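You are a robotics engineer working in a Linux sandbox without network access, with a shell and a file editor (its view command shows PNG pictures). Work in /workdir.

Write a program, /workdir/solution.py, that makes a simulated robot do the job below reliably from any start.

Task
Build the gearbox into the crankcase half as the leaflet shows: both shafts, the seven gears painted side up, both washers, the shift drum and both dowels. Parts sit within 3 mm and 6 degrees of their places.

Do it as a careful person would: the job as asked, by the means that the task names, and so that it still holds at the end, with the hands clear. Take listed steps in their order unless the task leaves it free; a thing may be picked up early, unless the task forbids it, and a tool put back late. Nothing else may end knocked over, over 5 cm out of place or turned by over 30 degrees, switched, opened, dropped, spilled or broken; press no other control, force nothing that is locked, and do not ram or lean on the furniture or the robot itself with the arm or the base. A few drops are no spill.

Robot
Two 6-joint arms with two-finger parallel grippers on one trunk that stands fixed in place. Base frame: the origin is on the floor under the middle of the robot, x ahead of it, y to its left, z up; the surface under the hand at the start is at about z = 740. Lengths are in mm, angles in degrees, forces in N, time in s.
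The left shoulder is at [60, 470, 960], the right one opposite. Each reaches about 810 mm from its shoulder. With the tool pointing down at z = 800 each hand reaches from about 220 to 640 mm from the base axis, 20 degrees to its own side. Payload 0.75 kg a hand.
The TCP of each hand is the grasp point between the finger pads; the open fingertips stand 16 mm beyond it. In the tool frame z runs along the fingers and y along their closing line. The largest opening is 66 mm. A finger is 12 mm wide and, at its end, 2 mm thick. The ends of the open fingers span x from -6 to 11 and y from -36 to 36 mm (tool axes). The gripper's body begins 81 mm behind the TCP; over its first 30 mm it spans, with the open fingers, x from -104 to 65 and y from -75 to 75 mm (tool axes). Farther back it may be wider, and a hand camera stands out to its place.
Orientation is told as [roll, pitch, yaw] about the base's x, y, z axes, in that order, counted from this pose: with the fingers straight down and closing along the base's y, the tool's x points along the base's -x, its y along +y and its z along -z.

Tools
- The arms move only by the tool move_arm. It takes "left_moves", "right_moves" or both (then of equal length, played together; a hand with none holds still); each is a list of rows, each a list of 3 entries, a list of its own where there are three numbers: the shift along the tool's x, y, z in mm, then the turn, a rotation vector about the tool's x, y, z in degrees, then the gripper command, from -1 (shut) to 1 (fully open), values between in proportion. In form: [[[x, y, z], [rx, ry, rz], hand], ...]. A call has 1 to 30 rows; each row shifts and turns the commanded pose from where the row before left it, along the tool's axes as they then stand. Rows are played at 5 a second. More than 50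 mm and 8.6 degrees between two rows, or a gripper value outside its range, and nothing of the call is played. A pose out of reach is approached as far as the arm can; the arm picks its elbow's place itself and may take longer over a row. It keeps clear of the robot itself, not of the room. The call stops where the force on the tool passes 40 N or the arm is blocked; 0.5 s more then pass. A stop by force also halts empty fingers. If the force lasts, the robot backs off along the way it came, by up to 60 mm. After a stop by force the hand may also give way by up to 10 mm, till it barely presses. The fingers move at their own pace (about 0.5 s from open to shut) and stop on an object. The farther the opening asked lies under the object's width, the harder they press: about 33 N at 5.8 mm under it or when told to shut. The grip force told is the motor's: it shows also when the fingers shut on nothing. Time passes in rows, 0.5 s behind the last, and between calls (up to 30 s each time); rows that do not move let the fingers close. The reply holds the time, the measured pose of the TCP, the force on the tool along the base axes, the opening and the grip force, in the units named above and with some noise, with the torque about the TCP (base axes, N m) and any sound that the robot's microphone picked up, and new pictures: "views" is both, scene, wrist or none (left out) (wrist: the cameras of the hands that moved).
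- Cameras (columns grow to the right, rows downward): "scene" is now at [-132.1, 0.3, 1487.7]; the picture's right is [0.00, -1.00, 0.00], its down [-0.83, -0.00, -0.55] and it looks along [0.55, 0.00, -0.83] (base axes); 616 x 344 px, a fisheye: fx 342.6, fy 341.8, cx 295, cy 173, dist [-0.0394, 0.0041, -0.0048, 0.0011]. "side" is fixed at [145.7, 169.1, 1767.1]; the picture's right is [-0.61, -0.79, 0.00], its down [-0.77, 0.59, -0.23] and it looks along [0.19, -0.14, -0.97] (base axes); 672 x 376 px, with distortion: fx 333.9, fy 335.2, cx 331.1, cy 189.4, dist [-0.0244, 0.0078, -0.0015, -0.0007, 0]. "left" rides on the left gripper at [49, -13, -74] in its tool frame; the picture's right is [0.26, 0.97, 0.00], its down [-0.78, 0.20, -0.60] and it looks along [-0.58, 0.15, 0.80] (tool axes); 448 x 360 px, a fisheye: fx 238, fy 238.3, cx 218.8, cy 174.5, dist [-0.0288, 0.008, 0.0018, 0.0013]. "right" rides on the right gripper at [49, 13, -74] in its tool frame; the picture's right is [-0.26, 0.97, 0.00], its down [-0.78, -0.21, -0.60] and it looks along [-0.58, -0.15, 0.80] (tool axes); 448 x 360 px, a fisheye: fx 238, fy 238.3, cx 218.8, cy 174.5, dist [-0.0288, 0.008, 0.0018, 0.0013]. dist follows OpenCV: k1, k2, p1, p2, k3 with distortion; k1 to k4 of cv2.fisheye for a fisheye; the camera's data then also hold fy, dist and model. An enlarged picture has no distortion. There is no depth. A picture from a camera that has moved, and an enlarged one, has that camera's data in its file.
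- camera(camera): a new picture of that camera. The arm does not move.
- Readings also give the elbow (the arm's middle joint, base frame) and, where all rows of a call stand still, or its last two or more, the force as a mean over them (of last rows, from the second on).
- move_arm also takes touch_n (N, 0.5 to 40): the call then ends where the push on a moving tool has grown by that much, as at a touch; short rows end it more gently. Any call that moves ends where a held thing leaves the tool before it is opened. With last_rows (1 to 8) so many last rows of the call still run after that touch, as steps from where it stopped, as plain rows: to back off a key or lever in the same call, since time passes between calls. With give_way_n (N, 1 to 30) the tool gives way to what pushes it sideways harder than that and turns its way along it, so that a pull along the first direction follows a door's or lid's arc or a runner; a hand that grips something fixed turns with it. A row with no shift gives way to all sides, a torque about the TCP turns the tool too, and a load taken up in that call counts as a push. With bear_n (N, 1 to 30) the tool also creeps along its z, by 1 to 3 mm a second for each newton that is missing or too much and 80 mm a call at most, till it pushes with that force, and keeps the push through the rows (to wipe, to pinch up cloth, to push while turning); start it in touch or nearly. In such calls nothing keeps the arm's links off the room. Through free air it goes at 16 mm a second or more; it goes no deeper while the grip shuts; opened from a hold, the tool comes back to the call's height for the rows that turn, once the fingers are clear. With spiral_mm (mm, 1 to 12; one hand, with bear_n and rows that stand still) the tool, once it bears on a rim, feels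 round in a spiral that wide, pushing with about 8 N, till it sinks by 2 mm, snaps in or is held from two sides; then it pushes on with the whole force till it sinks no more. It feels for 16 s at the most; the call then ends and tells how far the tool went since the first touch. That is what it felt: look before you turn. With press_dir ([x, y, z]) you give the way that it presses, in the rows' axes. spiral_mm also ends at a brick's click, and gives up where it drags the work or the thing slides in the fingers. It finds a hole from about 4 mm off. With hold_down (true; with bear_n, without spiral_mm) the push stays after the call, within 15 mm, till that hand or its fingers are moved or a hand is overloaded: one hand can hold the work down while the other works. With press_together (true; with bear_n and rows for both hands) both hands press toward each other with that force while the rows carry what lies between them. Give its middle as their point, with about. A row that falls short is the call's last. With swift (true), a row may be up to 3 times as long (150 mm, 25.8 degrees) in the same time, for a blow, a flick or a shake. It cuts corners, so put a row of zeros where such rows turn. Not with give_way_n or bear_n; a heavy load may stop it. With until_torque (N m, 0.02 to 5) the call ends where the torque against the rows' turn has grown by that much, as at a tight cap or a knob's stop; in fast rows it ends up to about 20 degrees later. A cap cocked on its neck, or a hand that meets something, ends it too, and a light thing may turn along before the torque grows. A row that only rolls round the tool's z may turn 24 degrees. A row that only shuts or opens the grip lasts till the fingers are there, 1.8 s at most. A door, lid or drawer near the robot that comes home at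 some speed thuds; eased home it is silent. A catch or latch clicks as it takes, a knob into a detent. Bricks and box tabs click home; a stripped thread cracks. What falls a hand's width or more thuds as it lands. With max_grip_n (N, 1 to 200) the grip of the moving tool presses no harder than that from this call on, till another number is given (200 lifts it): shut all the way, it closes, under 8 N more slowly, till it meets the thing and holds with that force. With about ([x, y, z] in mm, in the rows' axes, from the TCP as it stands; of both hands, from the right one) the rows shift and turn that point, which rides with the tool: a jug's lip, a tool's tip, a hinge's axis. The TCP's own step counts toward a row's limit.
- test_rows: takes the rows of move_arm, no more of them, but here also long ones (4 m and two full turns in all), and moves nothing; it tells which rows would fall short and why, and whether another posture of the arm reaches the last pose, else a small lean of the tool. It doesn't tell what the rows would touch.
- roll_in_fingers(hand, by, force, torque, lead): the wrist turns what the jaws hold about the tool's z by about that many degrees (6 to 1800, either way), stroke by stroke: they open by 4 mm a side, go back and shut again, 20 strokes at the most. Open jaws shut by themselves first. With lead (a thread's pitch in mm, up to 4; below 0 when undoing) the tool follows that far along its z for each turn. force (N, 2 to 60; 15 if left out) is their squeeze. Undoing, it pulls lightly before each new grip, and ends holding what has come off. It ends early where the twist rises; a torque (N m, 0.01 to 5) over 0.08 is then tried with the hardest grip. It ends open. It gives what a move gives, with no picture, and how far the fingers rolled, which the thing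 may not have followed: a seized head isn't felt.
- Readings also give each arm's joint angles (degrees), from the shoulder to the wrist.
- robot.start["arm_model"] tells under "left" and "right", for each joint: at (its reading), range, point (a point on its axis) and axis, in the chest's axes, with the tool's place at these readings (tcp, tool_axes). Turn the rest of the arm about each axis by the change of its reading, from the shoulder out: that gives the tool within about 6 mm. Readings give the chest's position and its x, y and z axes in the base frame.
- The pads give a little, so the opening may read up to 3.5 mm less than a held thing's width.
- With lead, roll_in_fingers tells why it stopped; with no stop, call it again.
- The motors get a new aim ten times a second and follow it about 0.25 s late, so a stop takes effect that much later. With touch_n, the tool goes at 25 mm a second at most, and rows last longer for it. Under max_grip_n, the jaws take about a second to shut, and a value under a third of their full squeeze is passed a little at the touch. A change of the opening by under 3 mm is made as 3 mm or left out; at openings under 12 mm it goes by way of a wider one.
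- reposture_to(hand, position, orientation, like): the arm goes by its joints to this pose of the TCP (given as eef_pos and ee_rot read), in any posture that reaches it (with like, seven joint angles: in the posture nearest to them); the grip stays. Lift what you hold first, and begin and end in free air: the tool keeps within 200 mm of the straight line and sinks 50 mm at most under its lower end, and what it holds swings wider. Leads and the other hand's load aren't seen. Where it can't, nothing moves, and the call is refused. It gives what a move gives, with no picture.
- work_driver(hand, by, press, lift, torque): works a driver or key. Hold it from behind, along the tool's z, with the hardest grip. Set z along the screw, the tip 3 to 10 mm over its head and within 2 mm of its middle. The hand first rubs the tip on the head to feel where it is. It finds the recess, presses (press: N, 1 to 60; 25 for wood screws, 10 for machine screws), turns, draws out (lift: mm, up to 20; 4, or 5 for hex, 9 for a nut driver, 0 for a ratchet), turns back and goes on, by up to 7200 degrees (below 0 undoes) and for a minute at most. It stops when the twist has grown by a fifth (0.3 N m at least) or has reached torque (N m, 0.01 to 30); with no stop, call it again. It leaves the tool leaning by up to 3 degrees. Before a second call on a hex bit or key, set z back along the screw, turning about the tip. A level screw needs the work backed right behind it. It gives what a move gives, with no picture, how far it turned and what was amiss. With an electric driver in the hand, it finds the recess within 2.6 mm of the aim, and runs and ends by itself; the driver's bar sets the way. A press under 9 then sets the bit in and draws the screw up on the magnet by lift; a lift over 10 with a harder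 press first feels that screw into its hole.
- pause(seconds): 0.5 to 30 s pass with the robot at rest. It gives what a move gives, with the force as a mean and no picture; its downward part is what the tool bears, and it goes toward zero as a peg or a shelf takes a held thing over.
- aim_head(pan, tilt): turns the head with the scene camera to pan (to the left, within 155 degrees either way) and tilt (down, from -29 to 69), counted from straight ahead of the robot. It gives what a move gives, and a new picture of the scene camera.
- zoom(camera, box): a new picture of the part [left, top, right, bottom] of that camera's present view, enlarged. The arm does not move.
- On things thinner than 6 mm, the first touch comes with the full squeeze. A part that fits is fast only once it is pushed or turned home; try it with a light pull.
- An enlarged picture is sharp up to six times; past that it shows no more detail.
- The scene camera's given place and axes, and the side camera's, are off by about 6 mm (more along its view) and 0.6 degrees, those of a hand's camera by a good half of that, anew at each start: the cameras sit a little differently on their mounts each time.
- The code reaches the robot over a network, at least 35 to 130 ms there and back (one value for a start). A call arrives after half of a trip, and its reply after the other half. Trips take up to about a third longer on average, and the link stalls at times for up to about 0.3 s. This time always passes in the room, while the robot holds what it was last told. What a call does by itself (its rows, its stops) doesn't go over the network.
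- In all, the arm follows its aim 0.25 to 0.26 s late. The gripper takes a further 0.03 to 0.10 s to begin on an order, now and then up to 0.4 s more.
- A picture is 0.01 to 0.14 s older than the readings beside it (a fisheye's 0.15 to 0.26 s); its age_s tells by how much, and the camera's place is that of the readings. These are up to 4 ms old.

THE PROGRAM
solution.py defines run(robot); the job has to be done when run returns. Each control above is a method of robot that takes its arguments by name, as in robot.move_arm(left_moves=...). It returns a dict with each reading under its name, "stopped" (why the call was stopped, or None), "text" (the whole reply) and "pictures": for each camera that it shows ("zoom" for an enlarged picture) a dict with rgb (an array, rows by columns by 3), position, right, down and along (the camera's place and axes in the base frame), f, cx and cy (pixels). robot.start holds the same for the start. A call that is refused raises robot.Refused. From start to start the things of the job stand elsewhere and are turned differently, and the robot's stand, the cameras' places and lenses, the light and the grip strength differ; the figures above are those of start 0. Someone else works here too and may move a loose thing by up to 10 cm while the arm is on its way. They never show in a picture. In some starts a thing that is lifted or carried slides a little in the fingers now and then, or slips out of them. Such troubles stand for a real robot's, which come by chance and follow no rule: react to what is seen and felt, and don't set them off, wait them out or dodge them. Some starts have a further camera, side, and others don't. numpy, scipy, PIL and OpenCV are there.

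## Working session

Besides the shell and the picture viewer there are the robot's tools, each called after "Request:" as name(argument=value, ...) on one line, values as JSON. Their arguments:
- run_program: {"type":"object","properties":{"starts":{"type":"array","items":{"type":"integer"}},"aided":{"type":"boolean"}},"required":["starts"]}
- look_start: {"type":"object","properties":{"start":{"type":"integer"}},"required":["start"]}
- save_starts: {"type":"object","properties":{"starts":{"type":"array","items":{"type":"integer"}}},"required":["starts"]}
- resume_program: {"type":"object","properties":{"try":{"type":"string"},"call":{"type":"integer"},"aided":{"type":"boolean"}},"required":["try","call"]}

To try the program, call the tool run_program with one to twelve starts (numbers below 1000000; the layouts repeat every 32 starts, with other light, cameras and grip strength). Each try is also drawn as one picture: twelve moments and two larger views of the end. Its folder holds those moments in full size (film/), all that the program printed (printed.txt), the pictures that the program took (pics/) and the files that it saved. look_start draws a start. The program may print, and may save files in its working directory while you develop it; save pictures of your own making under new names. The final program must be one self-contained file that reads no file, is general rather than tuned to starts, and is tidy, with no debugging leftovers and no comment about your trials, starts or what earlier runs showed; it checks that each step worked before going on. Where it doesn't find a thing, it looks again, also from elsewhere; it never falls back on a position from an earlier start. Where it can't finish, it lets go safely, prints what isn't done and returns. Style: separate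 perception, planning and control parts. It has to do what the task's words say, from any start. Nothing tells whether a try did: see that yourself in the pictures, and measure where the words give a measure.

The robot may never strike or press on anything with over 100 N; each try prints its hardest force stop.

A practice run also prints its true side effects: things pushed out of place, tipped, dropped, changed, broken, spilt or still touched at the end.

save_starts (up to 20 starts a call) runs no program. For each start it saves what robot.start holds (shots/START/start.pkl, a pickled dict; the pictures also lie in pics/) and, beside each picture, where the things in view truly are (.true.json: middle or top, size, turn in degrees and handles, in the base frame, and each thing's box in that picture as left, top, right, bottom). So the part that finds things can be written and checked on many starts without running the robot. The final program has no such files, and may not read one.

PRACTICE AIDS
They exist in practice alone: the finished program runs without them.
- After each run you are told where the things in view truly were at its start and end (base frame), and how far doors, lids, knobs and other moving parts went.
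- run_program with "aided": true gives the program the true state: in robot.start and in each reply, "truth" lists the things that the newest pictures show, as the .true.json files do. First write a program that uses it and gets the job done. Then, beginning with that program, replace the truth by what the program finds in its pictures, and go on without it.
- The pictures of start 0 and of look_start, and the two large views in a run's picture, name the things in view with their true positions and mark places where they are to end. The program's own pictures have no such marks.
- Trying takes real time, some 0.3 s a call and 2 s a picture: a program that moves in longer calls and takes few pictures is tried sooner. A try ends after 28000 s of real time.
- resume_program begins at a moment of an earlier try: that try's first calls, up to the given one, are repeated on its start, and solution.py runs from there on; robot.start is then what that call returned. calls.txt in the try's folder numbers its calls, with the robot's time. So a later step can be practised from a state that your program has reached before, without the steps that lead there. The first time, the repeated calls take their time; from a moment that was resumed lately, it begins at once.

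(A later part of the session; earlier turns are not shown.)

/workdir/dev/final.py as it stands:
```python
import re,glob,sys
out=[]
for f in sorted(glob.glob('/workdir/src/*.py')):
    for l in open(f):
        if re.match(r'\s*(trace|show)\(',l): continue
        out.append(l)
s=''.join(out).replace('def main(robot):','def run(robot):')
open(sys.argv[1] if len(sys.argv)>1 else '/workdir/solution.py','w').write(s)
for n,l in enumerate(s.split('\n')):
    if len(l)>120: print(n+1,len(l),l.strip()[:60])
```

Request:
run_program(starts=[277,278,310,342,299,331,280,281,282,283,284,285])

```text
start 277: the program ran to its end; ended at 917 s after 547 calls; force stops 0; side effects: none; picture: runs/039_start277/film.png
truly, at the start (base frame, mm): main shaft middle [600.0, -255.0, 803.0], turned 90.0 degrees; countershaft middle [550.0, -305.0, 795.0], turned 90.0 degrees; red marked gear middle [626.0, 156.0, 748.0], turned 110.0 degrees; yellow marked gear middle [535.0, 185.0, 748.0], turned 90.0 degrees; green marked gear middle [487.0, 120.0, 748.0], turned 90.0 degrees; blue marked gear middle [413.0, 141.0, 748.0], turned -58.0 degrees; white marked gear middle [373.0, 64.0, 748.0], turned -7.0 degrees; orange marked gear middle [360.0, -97.0, 748.0], turned 160.0 degrees; purple marked gear middle [373.0, -14.0, 748.0], turned -134.0 degrees; thrust washer middle [362.0, -249.0, 745.0], turned 98.0 degrees; case dowel middle [411.0, -387.0, 750.0], turned -172.0 degrees; thrust washer middle [372.0, -298.0, 748.0], turned 93.0 degrees; case dowel middle [585.0, -355.0, 750.0], turned 129.0 degrees; shift drum middle [360.0, -186.0, 785.0], turned -83.0 degrees; red bullet plug middle [352.0, -436.0, 746.0], turned 0.0 degrees; yellow bullet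 plug middle [424.0, -436.0, 746.0], turned 0.0 degrees
truly, at the end (base frame, mm): main shaft middle [515.0, -66.0, 825.0], turned 109.0 degrees; countershaft middle [515.0, -105.0, 817.0], turned 156.0 degrees; red marked gear middle [515.0, -105.0, 792.0], turned 110.0 degrees; yellow marked gear middle [515.0, -105.0, 807.0], turned 116.0 degrees; green marked gear middle [515.0, -105.0, 823.0], turned 175.0 degrees; blue marked gear middle [515.0, -105.0, 838.0], turned -113.0 degrees; white marked gear middle [515.0, -66.0, 807.0], turned 24.0 degrees; orange marked gear middle [515.0, -66.0, 822.0], turned -96.0 degrees; purple marked gear middle [515.0, -66.0, 838.0], turned -103.0 degrees; thrust washer middle [515.0, -105.0, 846.0], turned -64.0 degrees; case dowel middle [454.0, 38.0, 804.0], turned 134.0 degrees; thrust washer middle [515.0, -66.0, 846.0], turned -177.0 degrees; case dowel middle [447.0, -177.0, 804.0], turned 59.0 degrees; shift drum middle [553.0, -144.0, 813.0], turned -127.0 degrees; red bullet plug middle [352.0, -436.0, 746.0], turned 0.0 degrees; white bullet plug middle [388.0, -466.0, 746.0], turned 0.0 degrees
The gearbox is built.
calls 548 real 1518 cpu 246 MB 294

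start 278: the program ran to its end; ended at 1044 s after 695 calls; force stops 0; side effects: none; picture: runs/039_start278/film.png
truly, at the start (base frame, mm): main shaft middle [600.0, -255.0, 803.0], turned 90.0 degrees; countershaft middle [550.0, -305.0, 795.0], turned 90.0 degrees; red marked gear middle [621.0, 157.0, 748.0], turned 107.0 degrees; yellow marked gear middle [527.0, 161.0, 748.0], turned 118.0 degrees; green marked gear middle [434.0, 192.0, 748.0], turned 130.0 degrees; blue marked gear middle [358.0, 159.0, 748.0], turned -115.0 degrees; white marked gear middle [320.0, -127.0, 748.0], turned -49.0 degrees; orange marked gear middle [379.0, -9.0, 748.0], turned 58.0 degrees; purple marked gear middle [398.0, -111.0, 748.0], turned -179.0 degrees; thrust washer middle [364.0, -209.0, 741.0], turned 120.0 degrees; case dowel middle [439.0, 139.0, 750.0], turned 65.0 degrees; thrust washer middle [363.0, -295.0, 746.0], turned 73.0 degrees; case dowel middle [441.0, -353.0, 750.0], turned 12.0 degrees; shift drum middle [371.0, -376.0, 785.0], turned 118.0 degrees; yellow bullet plug middle [424.0, -436.0, 746.0], turned 0.0 degrees; red bullet plug middle [352.0, -436.0, 746.0], turned 0.0 degrees
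truly, at the end (base frame, mm): main shaft middle [515.0, -66.0, 825.0], turned 106.0 degrees; countershaft middle [515.0, -105.0, 817.0], turned 149.0 degrees; red marked gear middle [515.0, -104.0, 792.0], turned 92.0 degrees; yellow marked gear middle [516.0, -105.0, 808.0], turned 118.0 degrees; green marked gear middle [515.0, -105.0, 823.0], turned 160.0 degrees; blue marked gear middle [515.0, -105.0, 838.0], turned 161.0 degrees; white marked gear middle [515.0, -66.0, 807.0], turned -46.0 degrees; orange marked gear middle [515.0, -66.0, 823.0], turned 99.0 degrees; purple marked gear middle [515.0, -66.0, 838.0], turned -119.0 degrees; thrust washer middle [516.0, -105.0, 846.0], turned 105.0 degrees; case dowel middle [454.0, 38.0, 804.0], turned 50.0 degrees; thrust washer middle [515.0, -66.0, 846.0], turned 19.0 degrees; case dowel middle [447.0, -177.0, 804.0], turned 7.0 degrees; shift drum middle [553.0, -144.0, 813.0], turned 109.0 degrees; red bullet plug middle [352.0, -436.0, 746.0], turned 0.0 degrees; white bullet plug middle [388.0, -466.0, 746.0], turned 0.0 degrees
main shaft's washer: the fingers did not close on it
The gearbox is built.
calls 696 real 1539 cpu 217 MB 288

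start 310: the program ran to its end; ended at 958 s after 631 calls; force stops 0; side effects: none; picture: runs/039_start310/film.png
truly, at the start (base frame, mm): main shaft middle [600.0, -255.0, 803.0], turned 90.0 degrees; countershaft middle [550.0, -305.0, 795.0], turned 90.0 degrees; red marked gear middle [621.0, 157.0, 748.0], turned 107.0 degrees; yellow marked gear middle [527.0, 161.0, 748.0], turned 118.0 degrees; green marked gear middle [434.0, 192.0, 748.0], turned 130.0 degrees; blue marked gear middle [358.0, 159.0, 748.0], turned -115.0 degrees; white marked gear middle [320.0, -127.0, 748.0], turned -49.0 degrees; orange marked gear middle [379.0, -9.0, 748.0], turned 58.0 degrees; purple marked gear middle [398.0, -111.0, 748.0], turned -179.0 degrees; thrust washer middle [364.0, -209.0, 741.0], turned 120.0 degrees; case dowel middle [439.0, 139.0, 750.0], turned 65.0 degrees; thrust washer middle [363.0, -295.0, 746.0], turned 73.0 degrees; case dowel middle [441.0, -353.0, 750.0], turned 12.0 degrees; shift drum middle [371.0, -376.0, 785.0], turned 118.0 degrees; red bullet plug middle [352.0, -436.0, 746.0], turned 0.0 degrees; yellow bullet plug middle [424.0, -436.0, 746.0], turned 0.0 degrees
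truly, at the end (base frame, mm): main shaft middle [515.0, -66.0, 825.0], turned 109.0 degrees; countershaft middle [515.0, -105.0, 817.0], turned 150.0 degrees; red marked gear middle [515.0, -105.0, 792.0], turned 92.0 degrees; yellow marked gear middle [515.0, -105.0, 808.0], turned 117.0 degrees; green marked gear middle [515.0, -105.0, 823.0], turned 124.0 degrees; blue marked gear middle [515.0, -105.0, 838.0], turned 154.0 degrees; white marked gear middle [515.0, -66.0, 807.0], turned -47.0 degrees; orange marked gear middle [515.0, -66.0, 823.0], turned 102.0 degrees; purple marked gear middle [515.0, -66.0, 838.0], turned -110.0 degrees; thrust washer middle [515.0, -105.0, 846.0], turned 105.0 degrees; case dowel middle [454.0, 38.0, 804.0], turned 50.0 degrees; thrust washer middle [515.0, -67.0, 846.0], turned 9.0 degrees; case dowel middle [447.0, -177.0, 804.0], turned 42.0 degrees; shift drum middle [553.0, -144.0, 813.0], turned 103.0 degrees; red bullet plug middle [352.0, -436.0, 746.0], turned 0.0 degrees; white bullet plug middle [388.0, -466.0, 746.0], turned 0.0 degrees
green gear: it is not where it was seen
The gearbox is built.
calls 632 real 1323 cpu 170 MB 286

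start 342: the program ran to its end; ended at 952 s after 653 calls; force stops 0; side effects: none; picture: runs/039_start342/film.png
truly, at the start (base frame, mm): main shaft middle [600.0, -255.0, 803.0], turned 90.0 degrees; countershaft middle [550.0, -305.0, 795.0], turned 90.0 degrees; red marked gear middle [621.0, 157.0, 748.0], turned 107.0 degrees; yellow marked gear middle [527.0, 161.0, 748.0], turned 118.0 degrees; green marked gear middle [434.0, 192.0, 748.0], turned 130.0 degrees; blue marked gear middle [358.0, 159.0, 748.0], turned -115.0 degrees; white marked gear middle [320.0, -127.0, 748.0], turned -49.0 degrees; orange marked gear middle [379.0, -9.0, 748.0], turned 58.0 degrees; purple marked gear middle [398.0, -111.0, 748.0], turned -179.0 degrees; thrust washer middle [364.0, -209.0, 741.0], turned 120.0 degrees; case dowel middle [439.0, 139.0, 750.0], turned 65.0 degrees; thrust washer middle [363.0, -295.0, 746.0], turned 73.0 degrees; case dowel middle [441.0, -353.0, 750.0], turned 12.0 degrees; shift drum middle [371.0, -376.0, 785.0], turned 118.0 degrees; red bullet plug middle [352.0, -436.0, 746.0], turned 0.0 degrees; yellow bullet plug middle [424.0, -436.0, 746.0], turned 0.0 degrees
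truly, at the end (base frame, mm): main shaft middle [515.0, -66.0, 825.0], turned 109.0 degrees; countershaft middle [515.0, -105.0, 817.0], turned 148.0 degrees; red marked gear middle [515.0, -105.0, 792.0], turned 96.0 degrees; yellow marked gear middle [515.0, -105.0, 808.0], turned 117.0 degrees; green marked gear middle [515.0, -105.0, 823.0], turned 151.0 degrees; blue marked gear middle [515.0, -105.0, 838.0], turned 160.0 degrees; white marked gear middle [515.0, -66.0, 807.0], turned -48.0 degrees; orange marked gear middle [515.0, -66.0, 823.0], turned 104.0 degrees; purple marked gear middle [515.0, -66.0, 838.0], turned -119.0 degrees; thrust washer middle [515.0, -105.0, 846.0], turned 109.0 degrees; case dowel middle [454.0, 38.0, 804.0], turned 50.0 degrees; thrust washer middle [515.0, -66.0, 846.0], turned 1.0 degrees; case dowel middle [447.0, -177.0, 804.0], turned 29.0 degrees; shift drum middle [553.0, -144.0, 813.0], turned 103.0 degrees; red bullet plug middle [352.0, -436.0, 746.0], turned 0.0 degrees; white bullet plug middle [388.0, -466.0, 746.0], turned 0.0 degrees
The gearbox is built.
calls 654 real 1237 cpu 157 MB 286

start 299: the program ran to its end; ended at 797 s after 530 calls; force stops 0; side effects: none; picture: runs/039_start299/film.png
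truly, at the start (base frame, mm): main shaft middle [500.0, -305.0, 803.0], turned 90.0 degrees; countershaft middle [450.0, -355.0, 795.0], turned 90.0 degrees; red marked gear middle [516.0, 77.0, 748.0], turned -167.0 degrees; yellow marked gear middle [439.0, 111.0, 748.0], turned 98.0 degrees; green marked gear middle [334.0, 70.0, 748.0], turned 79.0 degrees; blue marked gear middle [312.0, 139.0, 748.0], turned 88.0 degrees; white marked gear middle [371.0, 128.0, 748.0], turned -80.0 degrees; orange marked gear middle [263.0, 42.0, 748.0], turned 147.0 degrees; purple marked gear middle [284.0, -209.0, 748.0], turned 83.0 degrees; thrust washer middle [284.0, -278.0, 741.0], turned 98.0 degrees; case dowel middle [540.0, -74.0, 750.0], turned -2.0 degrees; thrust washer middle [264.0, -356.0, 746.0], turned 86.0 degrees; case dowel middle [545.0, -112.0, 750.0], turned 178.0 degrees; shift drum middle [302.0, -68.0, 785.0], turned 124.0 degrees; gearbox leaflet middle [694.0, -61.0, 873.0], turned -83.0 degrees
truly, at the end (base frame, mm): main shaft middle [415.0, -116.0, 825.0], turned 114.0 degrees; countershaft middle [415.0, -154.0, 817.0], turned 153.0 degrees; red marked gear middle [415.0, -154.0, 792.0], turned -156.0 degrees; yellow marked gear middle [415.0, -154.0, 807.0], turned 158.0 degrees; green marked gear middle [415.0, -155.0, 823.0], turned 54.0 degrees; blue marked gear middle [415.0, -155.0, 838.0], turned 74.0 degrees; white marked gear middle [415.0, -116.0, 807.0], turned 140.0 degrees; orange marked gear middle [415.0, -115.0, 823.0], turned 172.0 degrees; purple marked gear middle [415.0, -115.0, 838.0], turned 134.0 degrees; thrust washer middle [415.0, -116.0, 846.0], turned 58.0 degrees; case dowel middle [347.0, -227.0,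 804.0], turned 26.0 degrees; thrust washer middle [415.0, -155.0, 846.0], turned 117.0 degrees; case dowel middle [354.0, -12.0, 804.0], turned -136.0 degrees; shift drum middle [453.0, -194.0, 813.0], turned 76.0 degrees; white bullet plug middle [289.0, -516.0, 746.0], turned 0.0 degrees; red bullet plug middle [252.0, -486.0, 746.0], turned 0.0 degrees
The gearbox is built.
calls 531 real 1239 cpu 177 MB 272

start 331: the program ran to its end; ended at 917 s after 570 calls; force stops 0; side effects: none; picture: runs/039_start331/film.png
truly, at the start (base frame, mm): main shaft middle [500.0, -305.0, 803.0], turned 90.0 degrees; countershaft middle [450.0, -355.0, 795.0], turned 90.0 degrees; red marked gear middle [516.0, 77.0, 748.0], turned -167.0 degrees; yellow marked gear middle [439.0, 111.0, 748.0], turned 98.0 degrees; green marked gear middle [335.0, 70.0, 748.0], turned 79.0 degrees; blue marked gear middle [312.0, 139.0, 748.0], turned 88.0 degrees; white marked gear middle [371.0, 128.0, 748.0], turned -80.0 degrees; orange marked gear middle [263.0, 42.0, 748.0], turned 147.0 degrees; purple marked gear middle [284.0, -209.0, 748.0], turned 83.0 degrees; thrust washer middle [284.0, -278.0, 741.0], turned 98.0 degrees; case dowel middle [540.0, -74.0, 750.0], turned -2.0 degrees; thrust washer middle [264.0, -356.0, 746.0], turned 86.0 degrees; case dowel middle [545.0, -112.0, 750.0], turned 178.0 degrees; shift drum middle [302.0, -68.0, 785.0], turned 124.0 degrees; yellow bullet plug middle [324.0, -486.0, 746.0], turned 0.0 degrees; gearbox leaflet middle [694.0, -61.0, 873.0], turned -83.0 degrees
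truly, at the end (base frame, mm): main shaft middle [415.0, -116.0, 825.0], turned 115.0 degrees; countershaft middle [415.0, -155.0, 817.0], turned 155.0 degrees; red marked gear middle [415.0, -155.0, 792.0], turned -158.0 degrees; yellow marked gear middle [415.0, -155.0, 807.0], turned 110.0 degrees; green marked gear middle [415.0, -155.0, 823.0], turned 51.0 degrees; blue marked gear middle [415.0, -155.0, 838.0], turned 73.0 degrees; white marked gear middle [415.0, -116.0, 807.0], turned 152.0 degrees; orange marked gear middle [415.0, -116.0, 823.0], turned -178.0 degrees; purple marked gear middle [415.0, -116.0, 838.0], turned 136.0 degrees; thrust washer middle [415.0, -116.0, 846.0], turned 59.0 degrees; case dowel middle [347.0, -227.0, 804.0], turned 25.0 degrees; thrust washer middle [415.0, -155.0, 846.0], turned 114.0 degrees; case dowel middle [354.0, -12.0, 804.0], turned -137.0 degrees; shift drum middle [453.0, -194.0, 813.0], turned -53.0 degrees; white bullet plug middle [288.0, -516.0, 746.0], turned 0.0 degrees; red bullet plug middle [252.0, -486.0, 746.0], turned 0.0 degrees
The gearbox is built.
calls 571 real 1556 cpu 252 MB 274

start 280: the program ran to its end; ended at 1086 s after 691 calls; force stops 0; side effects: none; picture: runs/039_start280/film.png
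truly, at the start (base frame, mm): main shaft middle [500.0, -205.0, 803.0], turned 90.0 degrees; countershaft middle [450.0, -255.0, 795.0], turned 90.0 degrees; red marked gear middle [506.0, 190.0, 748.0], turned 78.0 degrees; yellow marked gear middle [435.0, 235.0, 748.0], turned 90.0 degrees; green marked gear middle [412.0, 163.0, 748.0], turned 45.0 degrees; blue marked gear middle [298.0, 238.0, 748.0], turned 62.0 degrees; white marked gear middle [254.0, 173.0, 748.0], turned 63.0 degrees; orange marked gear middle [340.0, 142.0, 748.0], turned 79.0 degrees; purple marked gear middle [333.0, -320.0, 748.0], turned 104.0 degrees; thrust washer middle [234.0, -212.0, 741.0], turned 98.0 degrees; case dowel middle [353.0, -368.0, 750.0], turned 95.0 degrees; thrust washer middle [263.0, -113.0, 741.0], turned 91.0 degrees; case dowel middle [270.0, -157.0, 750.0], turned 58.0 degrees; shift drum middle [274.0, 79.0, 785.0], turned -95.0 degrees; yellow bullet plug middle [324.0, -386.0, 746.0], turned 0.0 degrees; red bullet plug middle [252.0, -386.0, 746.0], turned 0.0 degrees
truly, at the end (base frame, mm): main shaft middle [415.0, -16.0, 825.0], turned 111.0 degrees; countershaft middle [415.0, -55.0, 817.0], turned 143.0 degrees; red marked gear middle [415.0, -54.0, 792.0], turned 41.0 degrees; yellow marked gear middle [415.0, -55.0, 807.0], turned 85.0 degrees; green marked gear middle [415.0, -55.0, 823.0], turned 39.0 degrees; blue marked gear middle [415.0, -55.0, 838.0], turned 61.0 degrees; white marked gear middle [415.0, -16.0, 807.0], turned 133.0 degrees; orange marked gear middle [415.0, -16.0, 822.0], turned 88.0 degrees; purple marked gear middle [416.0, -16.0, 837.0], turned 100.0 degrees; thrust washer middle [416.0, -54.0, 846.0], turned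 24.0 degrees; case dowel middle [347.0, -127.0, 804.0], turned 134.0 degrees; thrust washer middle [415.0, -16.0, 846.0], turned 171.0 degrees; case dowel middle [354.0, 88.0, 804.0], turned -18.0 degrees; shift drum middle [453.0, -94.0, 813.0], turned -45.0 degrees; white bullet plug middle [288.0, -416.0, 746.0], turned 0.0 degrees; green bullet plug middle [360.0, -436.0, 746.0], turned 0.0 degrees
blue gear: the fingers did not close on it
The gearbox is built.
calls 692 real 1740 cpu 332 MB 276

start 281: the program ran to its end; ended at 1031 s after 685 calls; force stops 0; side effects: none; picture: runs/039_start281/film.png
truly, at the start (base frame, mm): main shaft middle [600.0, -255.0, 803.0], turned 90.0 degrees; countershaft middle [550.0, -305.0, 795.0], turned 90.0 degrees; red marked gear middle [603.0, 137.0, 748.0], turned 89.0 degrees; yellow marked gear middle [428.0, 125.0, 748.0], turned -50.0 degrees; green marked gear middle [368.0, -107.0, 748.0], turned -177.0 degrees; blue marked gear middle [344.0, 51.0, 748.0], turned -96.0 degrees; white marked gear middle [393.0, 221.0, 748.0], turned -73.0 degrees; orange marked gear middle [595.0, 206.0, 748.0], turned 127.0 degrees; purple marked gear middle [327.0, -29.0, 748.0], turned 74.0 degrees; thrust washer middle [349.0, -249.0, 745.0], turned 73.0 degrees; case dowel middle [403.0, -173.0, 750.0], turned 14.0 degrees; thrust washer middle [334.0, -303.0, 741.0], turned 90.0 degrees; case dowel middle [366.0, -353.0, 750.0], turned -63.0 degrees; shift drum middle [361.0, -69.0, 757.0], turned -69.0 degrees; yellow bullet plug middle [424.0, -436.0, 746.0], turned 0.0 degrees; red bullet plug middle [352.0, -436.0, 746.0], turned 0.0 degrees
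truly, at the end (base frame, mm): main shaft middle [515.0, -66.0, 825.0], turned 109.0 degrees; countershaft middle [515.0, -105.0, 817.0], turned 161.0 degrees; red marked gear middle [515.0, -105.0, 792.0], turned 139.0 degrees; yellow marked gear middle [515.0, -105.0, 808.0], turned -64.0 degrees; green marked gear middle [515.0, -105.0, 823.0], turned 150.0 degrees; blue marked gear middle [515.0, -105.0, 838.0], turned -101.0 degrees; white marked gear middle [515.0, -66.0, 807.0], turned -112.0 degrees; orange marked gear middle [515.0, -66.0, 822.0], turned 150.0 degrees; purple marked gear middle [515.0, -66.0, 838.0], turned 34.0 degrees; thrust washer middle [515.0, -66.0, 846.0], turned -59.0 degrees; thrust washer middle [516.0, -104.0, 846.0], turned 107.0 degrees; case dowel middle [447.0, -177.0, 804.0], turned -40.0 degrees; shift drum middle [553.0, -144.0, 813.0], turned -80.0 degrees; red bullet plug middle [352.0, -436.0, 746.0], turned 0.0 degrees; white bullet plug middle [388.0, -466.0, 746.0], turned 0.0 degrees; yellow bullet plug middle [424.0, -436.0, 746.0], turned 0.0 degrees
shift drum: it left the fingers
The gearbox is built.
calls 686 real 1596 cpu 239 MB 282

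start 282: the program ran to its end; ended at 1063 s after 679 calls; force stops 0; side effects: none; picture: runs/039_start282/film.png
truly, at the start (base frame, mm): main shaft middle [650.0, -255.0, 803.0], turned 90.0 degrees; countershaft middle [600.0, -305.0, 795.0], turned 90.0 degrees; red marked gear middle [655.0, 157.0, 748.0], turned 96.0 degrees; yellow marked gear middle [585.0, 185.0, 748.0], turned 90.0 degrees; green marked gear middle [449.0, 173.0, 748.0], turned -163.0 degrees; blue marked gear middle [517.0, 162.0, 748.0], turned -142.0 degrees; white marked gear middle [376.0, 193.0, 748.0], turned -126.0 degrees; orange marked gear middle [419.0, 61.0, 748.0], turned 138.0 degrees; purple marked gear middle [442.0, -101.0, 748.0], turned -38.0 degrees; thrust washer middle [438.0, -210.0, 741.0], turned 99.0 degrees; case dowel middle [369.0, 25.0, 750.0], turned -3.0 degrees; thrust washer middle [510.0, -360.0, 741.0], turned 77.0 degrees; case dowel middle [429.0, -172.0, 750.0], turned 148.0 degrees; shift drum middle [376.0, -284.0, 785.0], turned 67.0 degrees
truly, at the end (base frame, mm): main shaft middle [565.0, -66.0, 825.0], turned 112.0 degrees; countershaft middle [565.0, -105.0, 817.0], turned 147.0 degrees; red marked gear middle [565.0, -105.0, 792.0], turned 71.0 degrees; yellow marked gear middle [565.0, -105.0, 808.0], turned 104.0 degrees; green marked gear middle [565.0, -105.0, 823.0], turned -163.0 degrees; blue marked gear middle [565.0, -105.0, 838.0], turned 162.0 degrees; white marked gear middle [565.0, -66.0, 807.0], turned -58.0 degrees; orange marked gear middle [565.0, -66.0, 823.0], turned 154.0 degrees; purple marked gear middle [565.0, -66.0, 838.0], turned 22.0 degrees; thrust washer middle [565.0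, -105.0, 846.0], turned 85.0 degrees; case dowel middle [504.0, 38.0, 804.0], turned 2.0 degrees; thrust washer middle [565.0, -66.0, 846.0], turned -175.0 degrees; case dowel middle [497.0, -177.0, 804.0], turned 165.0 degrees; shift drum middle [603.0, -144.0, 813.0], turned -64.0 degrees; red bullet plug middle [402.0, -436.0, 746.0], turned 0.0 degrees; white bullet plug middle [438.0, -466.0, 746.0], turned 0.0 degrees
main shaft's washer: it sits badly in the fingers
The gearbox is built.
calls 680 real 1490 cpu 196 MB 287

start 283: the program ran to its end; ended at 958 s after 653 calls; force stops 0; side effects: none; picture: runs/039_start283/film.png
truly, at the start (base frame, mm): main shaft middle [500.0, -105.0, 803.0], turned 90.0 degrees; countershaft middle [450.0, -155.0, 795.0], turned 90.0 degrees; red marked gear middle [451.0, 357.0, 748.0], turned -155.0 degrees; yellow marked gear middle [529.0, 265.0, 748.0], turned 12.0 degrees; green marked gear middle [255.0, 54.0, 748.0], turned 121.0 degrees; blue marked gear middle [363.0, 330.0, 748.0], turned 67.0 degrees; white marked gear middle [280.0, 290.0, 748.0], turned -135.0 degrees; orange marked gear middle [282.0, 222.0, 748.0], turned -123.0 degrees; purple marked gear middle [355.0, 263.0, 748.0], turned -51.0 degrees; thrust washer middle [256.0, -50.0, 741.0], turned 105.0 degrees; case dowel middle [274.0, 134.0, 750.0], turned -50.0 degrees; thrust washer middle [266.0, -143.0, 746.0], turned 85.0 degrees; case dowel middle [371.0, -205.0, 750.0], turned -159.0 degrees; shift drum middle [297.0, -225.0, 785.0], turned 118.0 degrees; yellow bullet plug middle [324.0, -286.0, 746.0], turned 0.0 degrees; red bullet plug middle [252.0, -286.0, 746.0], turned 0.0 degrees
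truly, at the end (base frame, mm): main shaft middle [415.0, 84.0, 825.0], turned 29.0 degrees; countershaft middle [415.0, 45.0, 817.0], turned 115.0 degrees; red marked gear middle [415.0, 45.0, 792.0], turned -61.0 degrees; yellow marked gear middle [415.0, 45.0, 807.0], turned 71.0 degrees; green marked gear middle [415.0, 45.0, 823.0], turned 11.0 degrees; blue marked gear middle [415.0, 45.0, 838.0], turned 58.0 degrees; white marked gear middle [415.0, 84.0, 807.0], turned -180.0 degrees; orange marked gear middle [415.0, 84.0, 823.0], turned -158.0 degrees; purple marked gear middle [415.0, 84.0, 838.0], turned -51.0 degrees; thrust washer middle [415.0, 84.0, 846.0], turned 52.0 degrees; case dowel middle [354.0, 188.0, 804.0], turned -60.0 degrees; thrust washer middle [415.0, 45.0, 846.0], turned 30.0 degrees; case dowel middle [347.0, -27.0, 804.0], turned -114.0 degrees; shift drum middle [453.0, 6.0, 813.0], turned 122.0 degrees; white bullet plug middle [288.0, -316.0, 746.0], turned 0.0 degrees; green bullet plug middle [360.0, -336.0, 746.0], turned 0.0 degrees
The gearbox is built.
calls 654 real 1575 cpu 266 MB 282

start 284: the program ran to its end; ended at 1006 s after 670 calls; force stops 0; side effects: none; picture: runs/039_start284/film.png
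truly, at the start (base frame, mm): main shaft middle [500.0, -155.0, 803.0], turned 90.0 degrees; countershaft middle [450.0, -205.0, 795.0], turned 90.0 degrees; red marked gear middle [486.0, 207.0, 748.0], turned -153.0 degrees; yellow marked gear middle [387.0, 234.0, 748.0], turned 89.0 degrees; green marked gear middle [403.0, 309.0, 748.0], turned 96.0 degrees; blue marked gear middle [278.0, 237.0, 748.0], turned 50.0 degrees; white marked gear middle [230.0, 160.0, 748.0], turned -37.0 degrees; orange marked gear middle [246.0, 6.0, 748.0], turned -109.0 degrees; purple marked gear middle [229.0, -65.0, 748.0], turned -44.0 degrees; thrust washer middle [244.0, -131.0, 741.0], turned 87.0 degrees; thrust washer middle [246.0, -215.0, 741.0], turned 122.0 degrees; case dowel middle [287.0, 83.0, 750.0], turned 1.0 degrees; shift drum middle [308.0, -73.0, 785.0], turned 177.0 degrees; yellow bullet plug middle [324.0, -336.0, 746.0], turned 0.0 degrees; red bullet plug middle [252.0, -336.0, 746.0], turned 0.0 degrees; white bullet plug middle [288.0, -366.0, 746.0], turned 0.0 degrees
truly, at the end (base frame, mm): main shaft middle [415.0, 34.0, 825.0], turned 110.0 degrees; countershaft middle [415.0, -5.0, 817.0], turned 141.0 degrees; red marked gear middle [415.0, -5.0, 792.0], turned -113.0 degrees; yellow marked gear middle [415.0, -4.0, 807.0], turned -112.0 degrees; green marked gear middle [415.0, -5.0, 823.0], turned 36.0 degrees; blue marked gear middle [415.0, -5.0, 838.0], turned -23.0 degrees; white marked gear middle [415.0, 34.0, 807.0], turned 48.0 degrees; orange marked gear middle [415.0, 35.0, 823.0], turned -15.0 degrees; purple marked gear middle [415.0, 34.0, 838.0], turned 12.0 degrees; thrust washer middle [416.0, -5.0, 846.0],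 turned 1.0 degrees; case dowel middle [347.0, -77.0, 804.0], turned -92.0 degrees; thrust washer middle [415.0, 34.0, 846.0], turned -26.0 degrees; shift drum middle [453.0, -44.0, 813.0], turned -96.0 degrees; white bullet plug middle [288.0, -366.0, 746.0], turned 0.0 degrees; green bullet plug middle [360.0, -386.0, 746.0], turned 0.0 degrees; red bullet plug middle [252.0, -336.0, 746.0], turned 0.0 degrees
The gearbox is built.
calls 671 real 1542 cpu 237 MB 273

start 285: the program ran to its end; ended at 938 s after 581 calls; force stops 0; side effects: none; picture: runs/039_start285/film.png
truly, at the start (base frame, mm): main shaft middle [550.0, -155.0, 803.0], turned 90.0 degrees; countershaft middle [500.0, -205.0, 795.0], turned 90.0 degrees; red marked gear middle [558.0, 248.0, 748.0], turned 78.0 degrees; yellow marked gear middle [464.0, 262.0, 748.0], turned 27.0 degrees; green marked gear middle [296.0, 90.0, 748.0], turned -98.0 degrees; blue marked gear middle [360.0, 186.0, 748.0], turned 165.0 degrees; white marked gear middle [354.0, 280.0, 748.0], turned -13.0 degrees; orange marked gear middle [286.0, 268.0, 748.0], turned 162.0 degrees; purple marked gear middle [305.0, 6.0, 748.0], turned 148.0 degrees; thrust washer middle [303.0, -97.0, 741.0], turned 92.0 degrees; thrust washer middle [331.0, -157.0, 746.0], turned 85.0 degrees; case dowel middle [322.0, -53.0, 750.0], turned 137.0 degrees; shift drum middle [349.0, -266.0, 785.0], turned -126.0 degrees; yellow bullet plug middle [374.0, -336.0, 746.0], turned 0.0 degrees; red bullet plug middle [302.0, -336.0, 746.0], turned 0.0 degrees; white bullet plug middle [338.0, -366.0, 746.0], turned 0.0 degrees
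truly, at the end (base frame, mm): main shaft middle [465.0, 34.0, 825.0], turned 169.0 degrees; countershaft middle [465.0, -5.0, 817.0], turned 137.0 degrees; red marked gear middle [465.0, -5.0, 792.0], turned 38.0 degrees; yellow marked gear middle [465.0, -5.0, 808.0], turned 10.0 degrees; green marked gear middle [465.0, -5.0, 823.0], turned -102.0 degrees; blue marked gear middle [465.0, -5.0, 838.0], turned 106.0 degrees; white marked gear middle [465.0, 34.0, 807.0], turned -92.0 degrees; orange marked gear middle [465.0, 34.0, 822.0], turned 161.0 degrees; purple marked gear middle [465.0, 34.0, 838.0], turned 134.0 degrees; thrust washer middle [465.0, -4.0, 846.0], turned 87.0 degrees; case dowel middle [397.0, -77.0, 804.0], turned -2.0 degrees; thrust washer middle [465.0, 34.0, 846.0], turned -139.0 degrees; shift drum middle [503.0, -44.0, 813.0], turned 139.0 degrees; white bullet plug middle [338.0, -366.0, 746.0], turned 0.0 degrees; red bullet plug middle [302.0, -336.0, 746.0], turned 0.0 degrees; green bullet plug middle [410.0, -386.0, 746.0], turned 0.0 degrees
yellow gear: it left the fingers
orange gear: it left the fingers
orange gear: it is not where it was seen
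The gearbox is built.
calls 582 real 1510 cpu 240 MB 283
```

```bash
cd /workdir && python3 dev/final.py && wc -l solution.py && awk 'length>120' solution.py | wc -l && python3 -c "import solution; print('ok')" && python3 dev/unused.py && cp solution.py dev/solution_040.py && grep -n -i -E "trace|debug|truth|aided|open\(|pickle|start [0-9]" solution.py | head -30
```

```text
2758 solution.py
0
ok
unused def run
```

```bash
cd /workdir && cat dev/seatz.py && cat dev/lastz.py && python3 dev/seatz.py 039 277 278 310 342 299 331 280 281 282 283 284 285
```

```text
"""seatz.py RUN start...: zooms that are followed at once by another look (those taken after letting go)."""
import sys, glob, cv2, numpy as np
run = sys.argv[1]; rows=[]; S=112
for s in sys.argv[2:]:
    num=lambda f:int(f.split('/')[-1].split('_')[0])
    fs = sorted(glob.glob(f'runs/{run}_start{s}/pics/*_zoom.png'), key=num)
    ns=[num(f) for f in fs]
    keep=[f for i,f in enumerate(fs) if i>0 and ns[i]-ns[i-1]>=11 and ns[i]>70 and (i==len(fs)-1 or ns[i+1]-ns[i]<=8)]
    ims=[]
    for f in keep[:16]:
        im=cv2.resize(cv2.imread(f),(S,S),interpolation=cv2.INTER_AREA)
        im=np.clip((im/255.)**0.75*255,0,255).astype(np.uint8)
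        cv2.putText(im,s+':'+str(num(f)),(2,11),0,0.38,(0,255,255),1); ims.append(im)
    ims+=[np.zeros((S,S,3),np.uint8)]*(16-len(ims))
    rows.append(np.hstack(ims))
cv2.imwrite('view/seatz.png',np.vstack(rows))
"""lastz.py RUN n start...: the last n zoom pictures of each start."""
import sys, glob, cv2, numpy as np
run, n = sys.argv[1], int(sys.argv[2]); rows=[]
for s in sys.argv[3:]:
    fs = sorted(glob.glob(f'runs/{run}_start{s}/pics/*_zoom.png'), key=lambda f:int(f.split('/')[-1].split('_')[0]))[-n:]
    ims=[]
    for f in fs:
        im=cv2.resize(cv2.imread(f),(260,260),interpolation=cv2.INTER_AREA)
        cv2.putText(im,s+':'+f.split('/')[-1][:-9],(3,14),0,0.5,(0,255,255),1); ims.append(im)
    rows.append(np.hstack(ims))
cv2.imwrite('view/lastz.png',np.vstack(rows))
```

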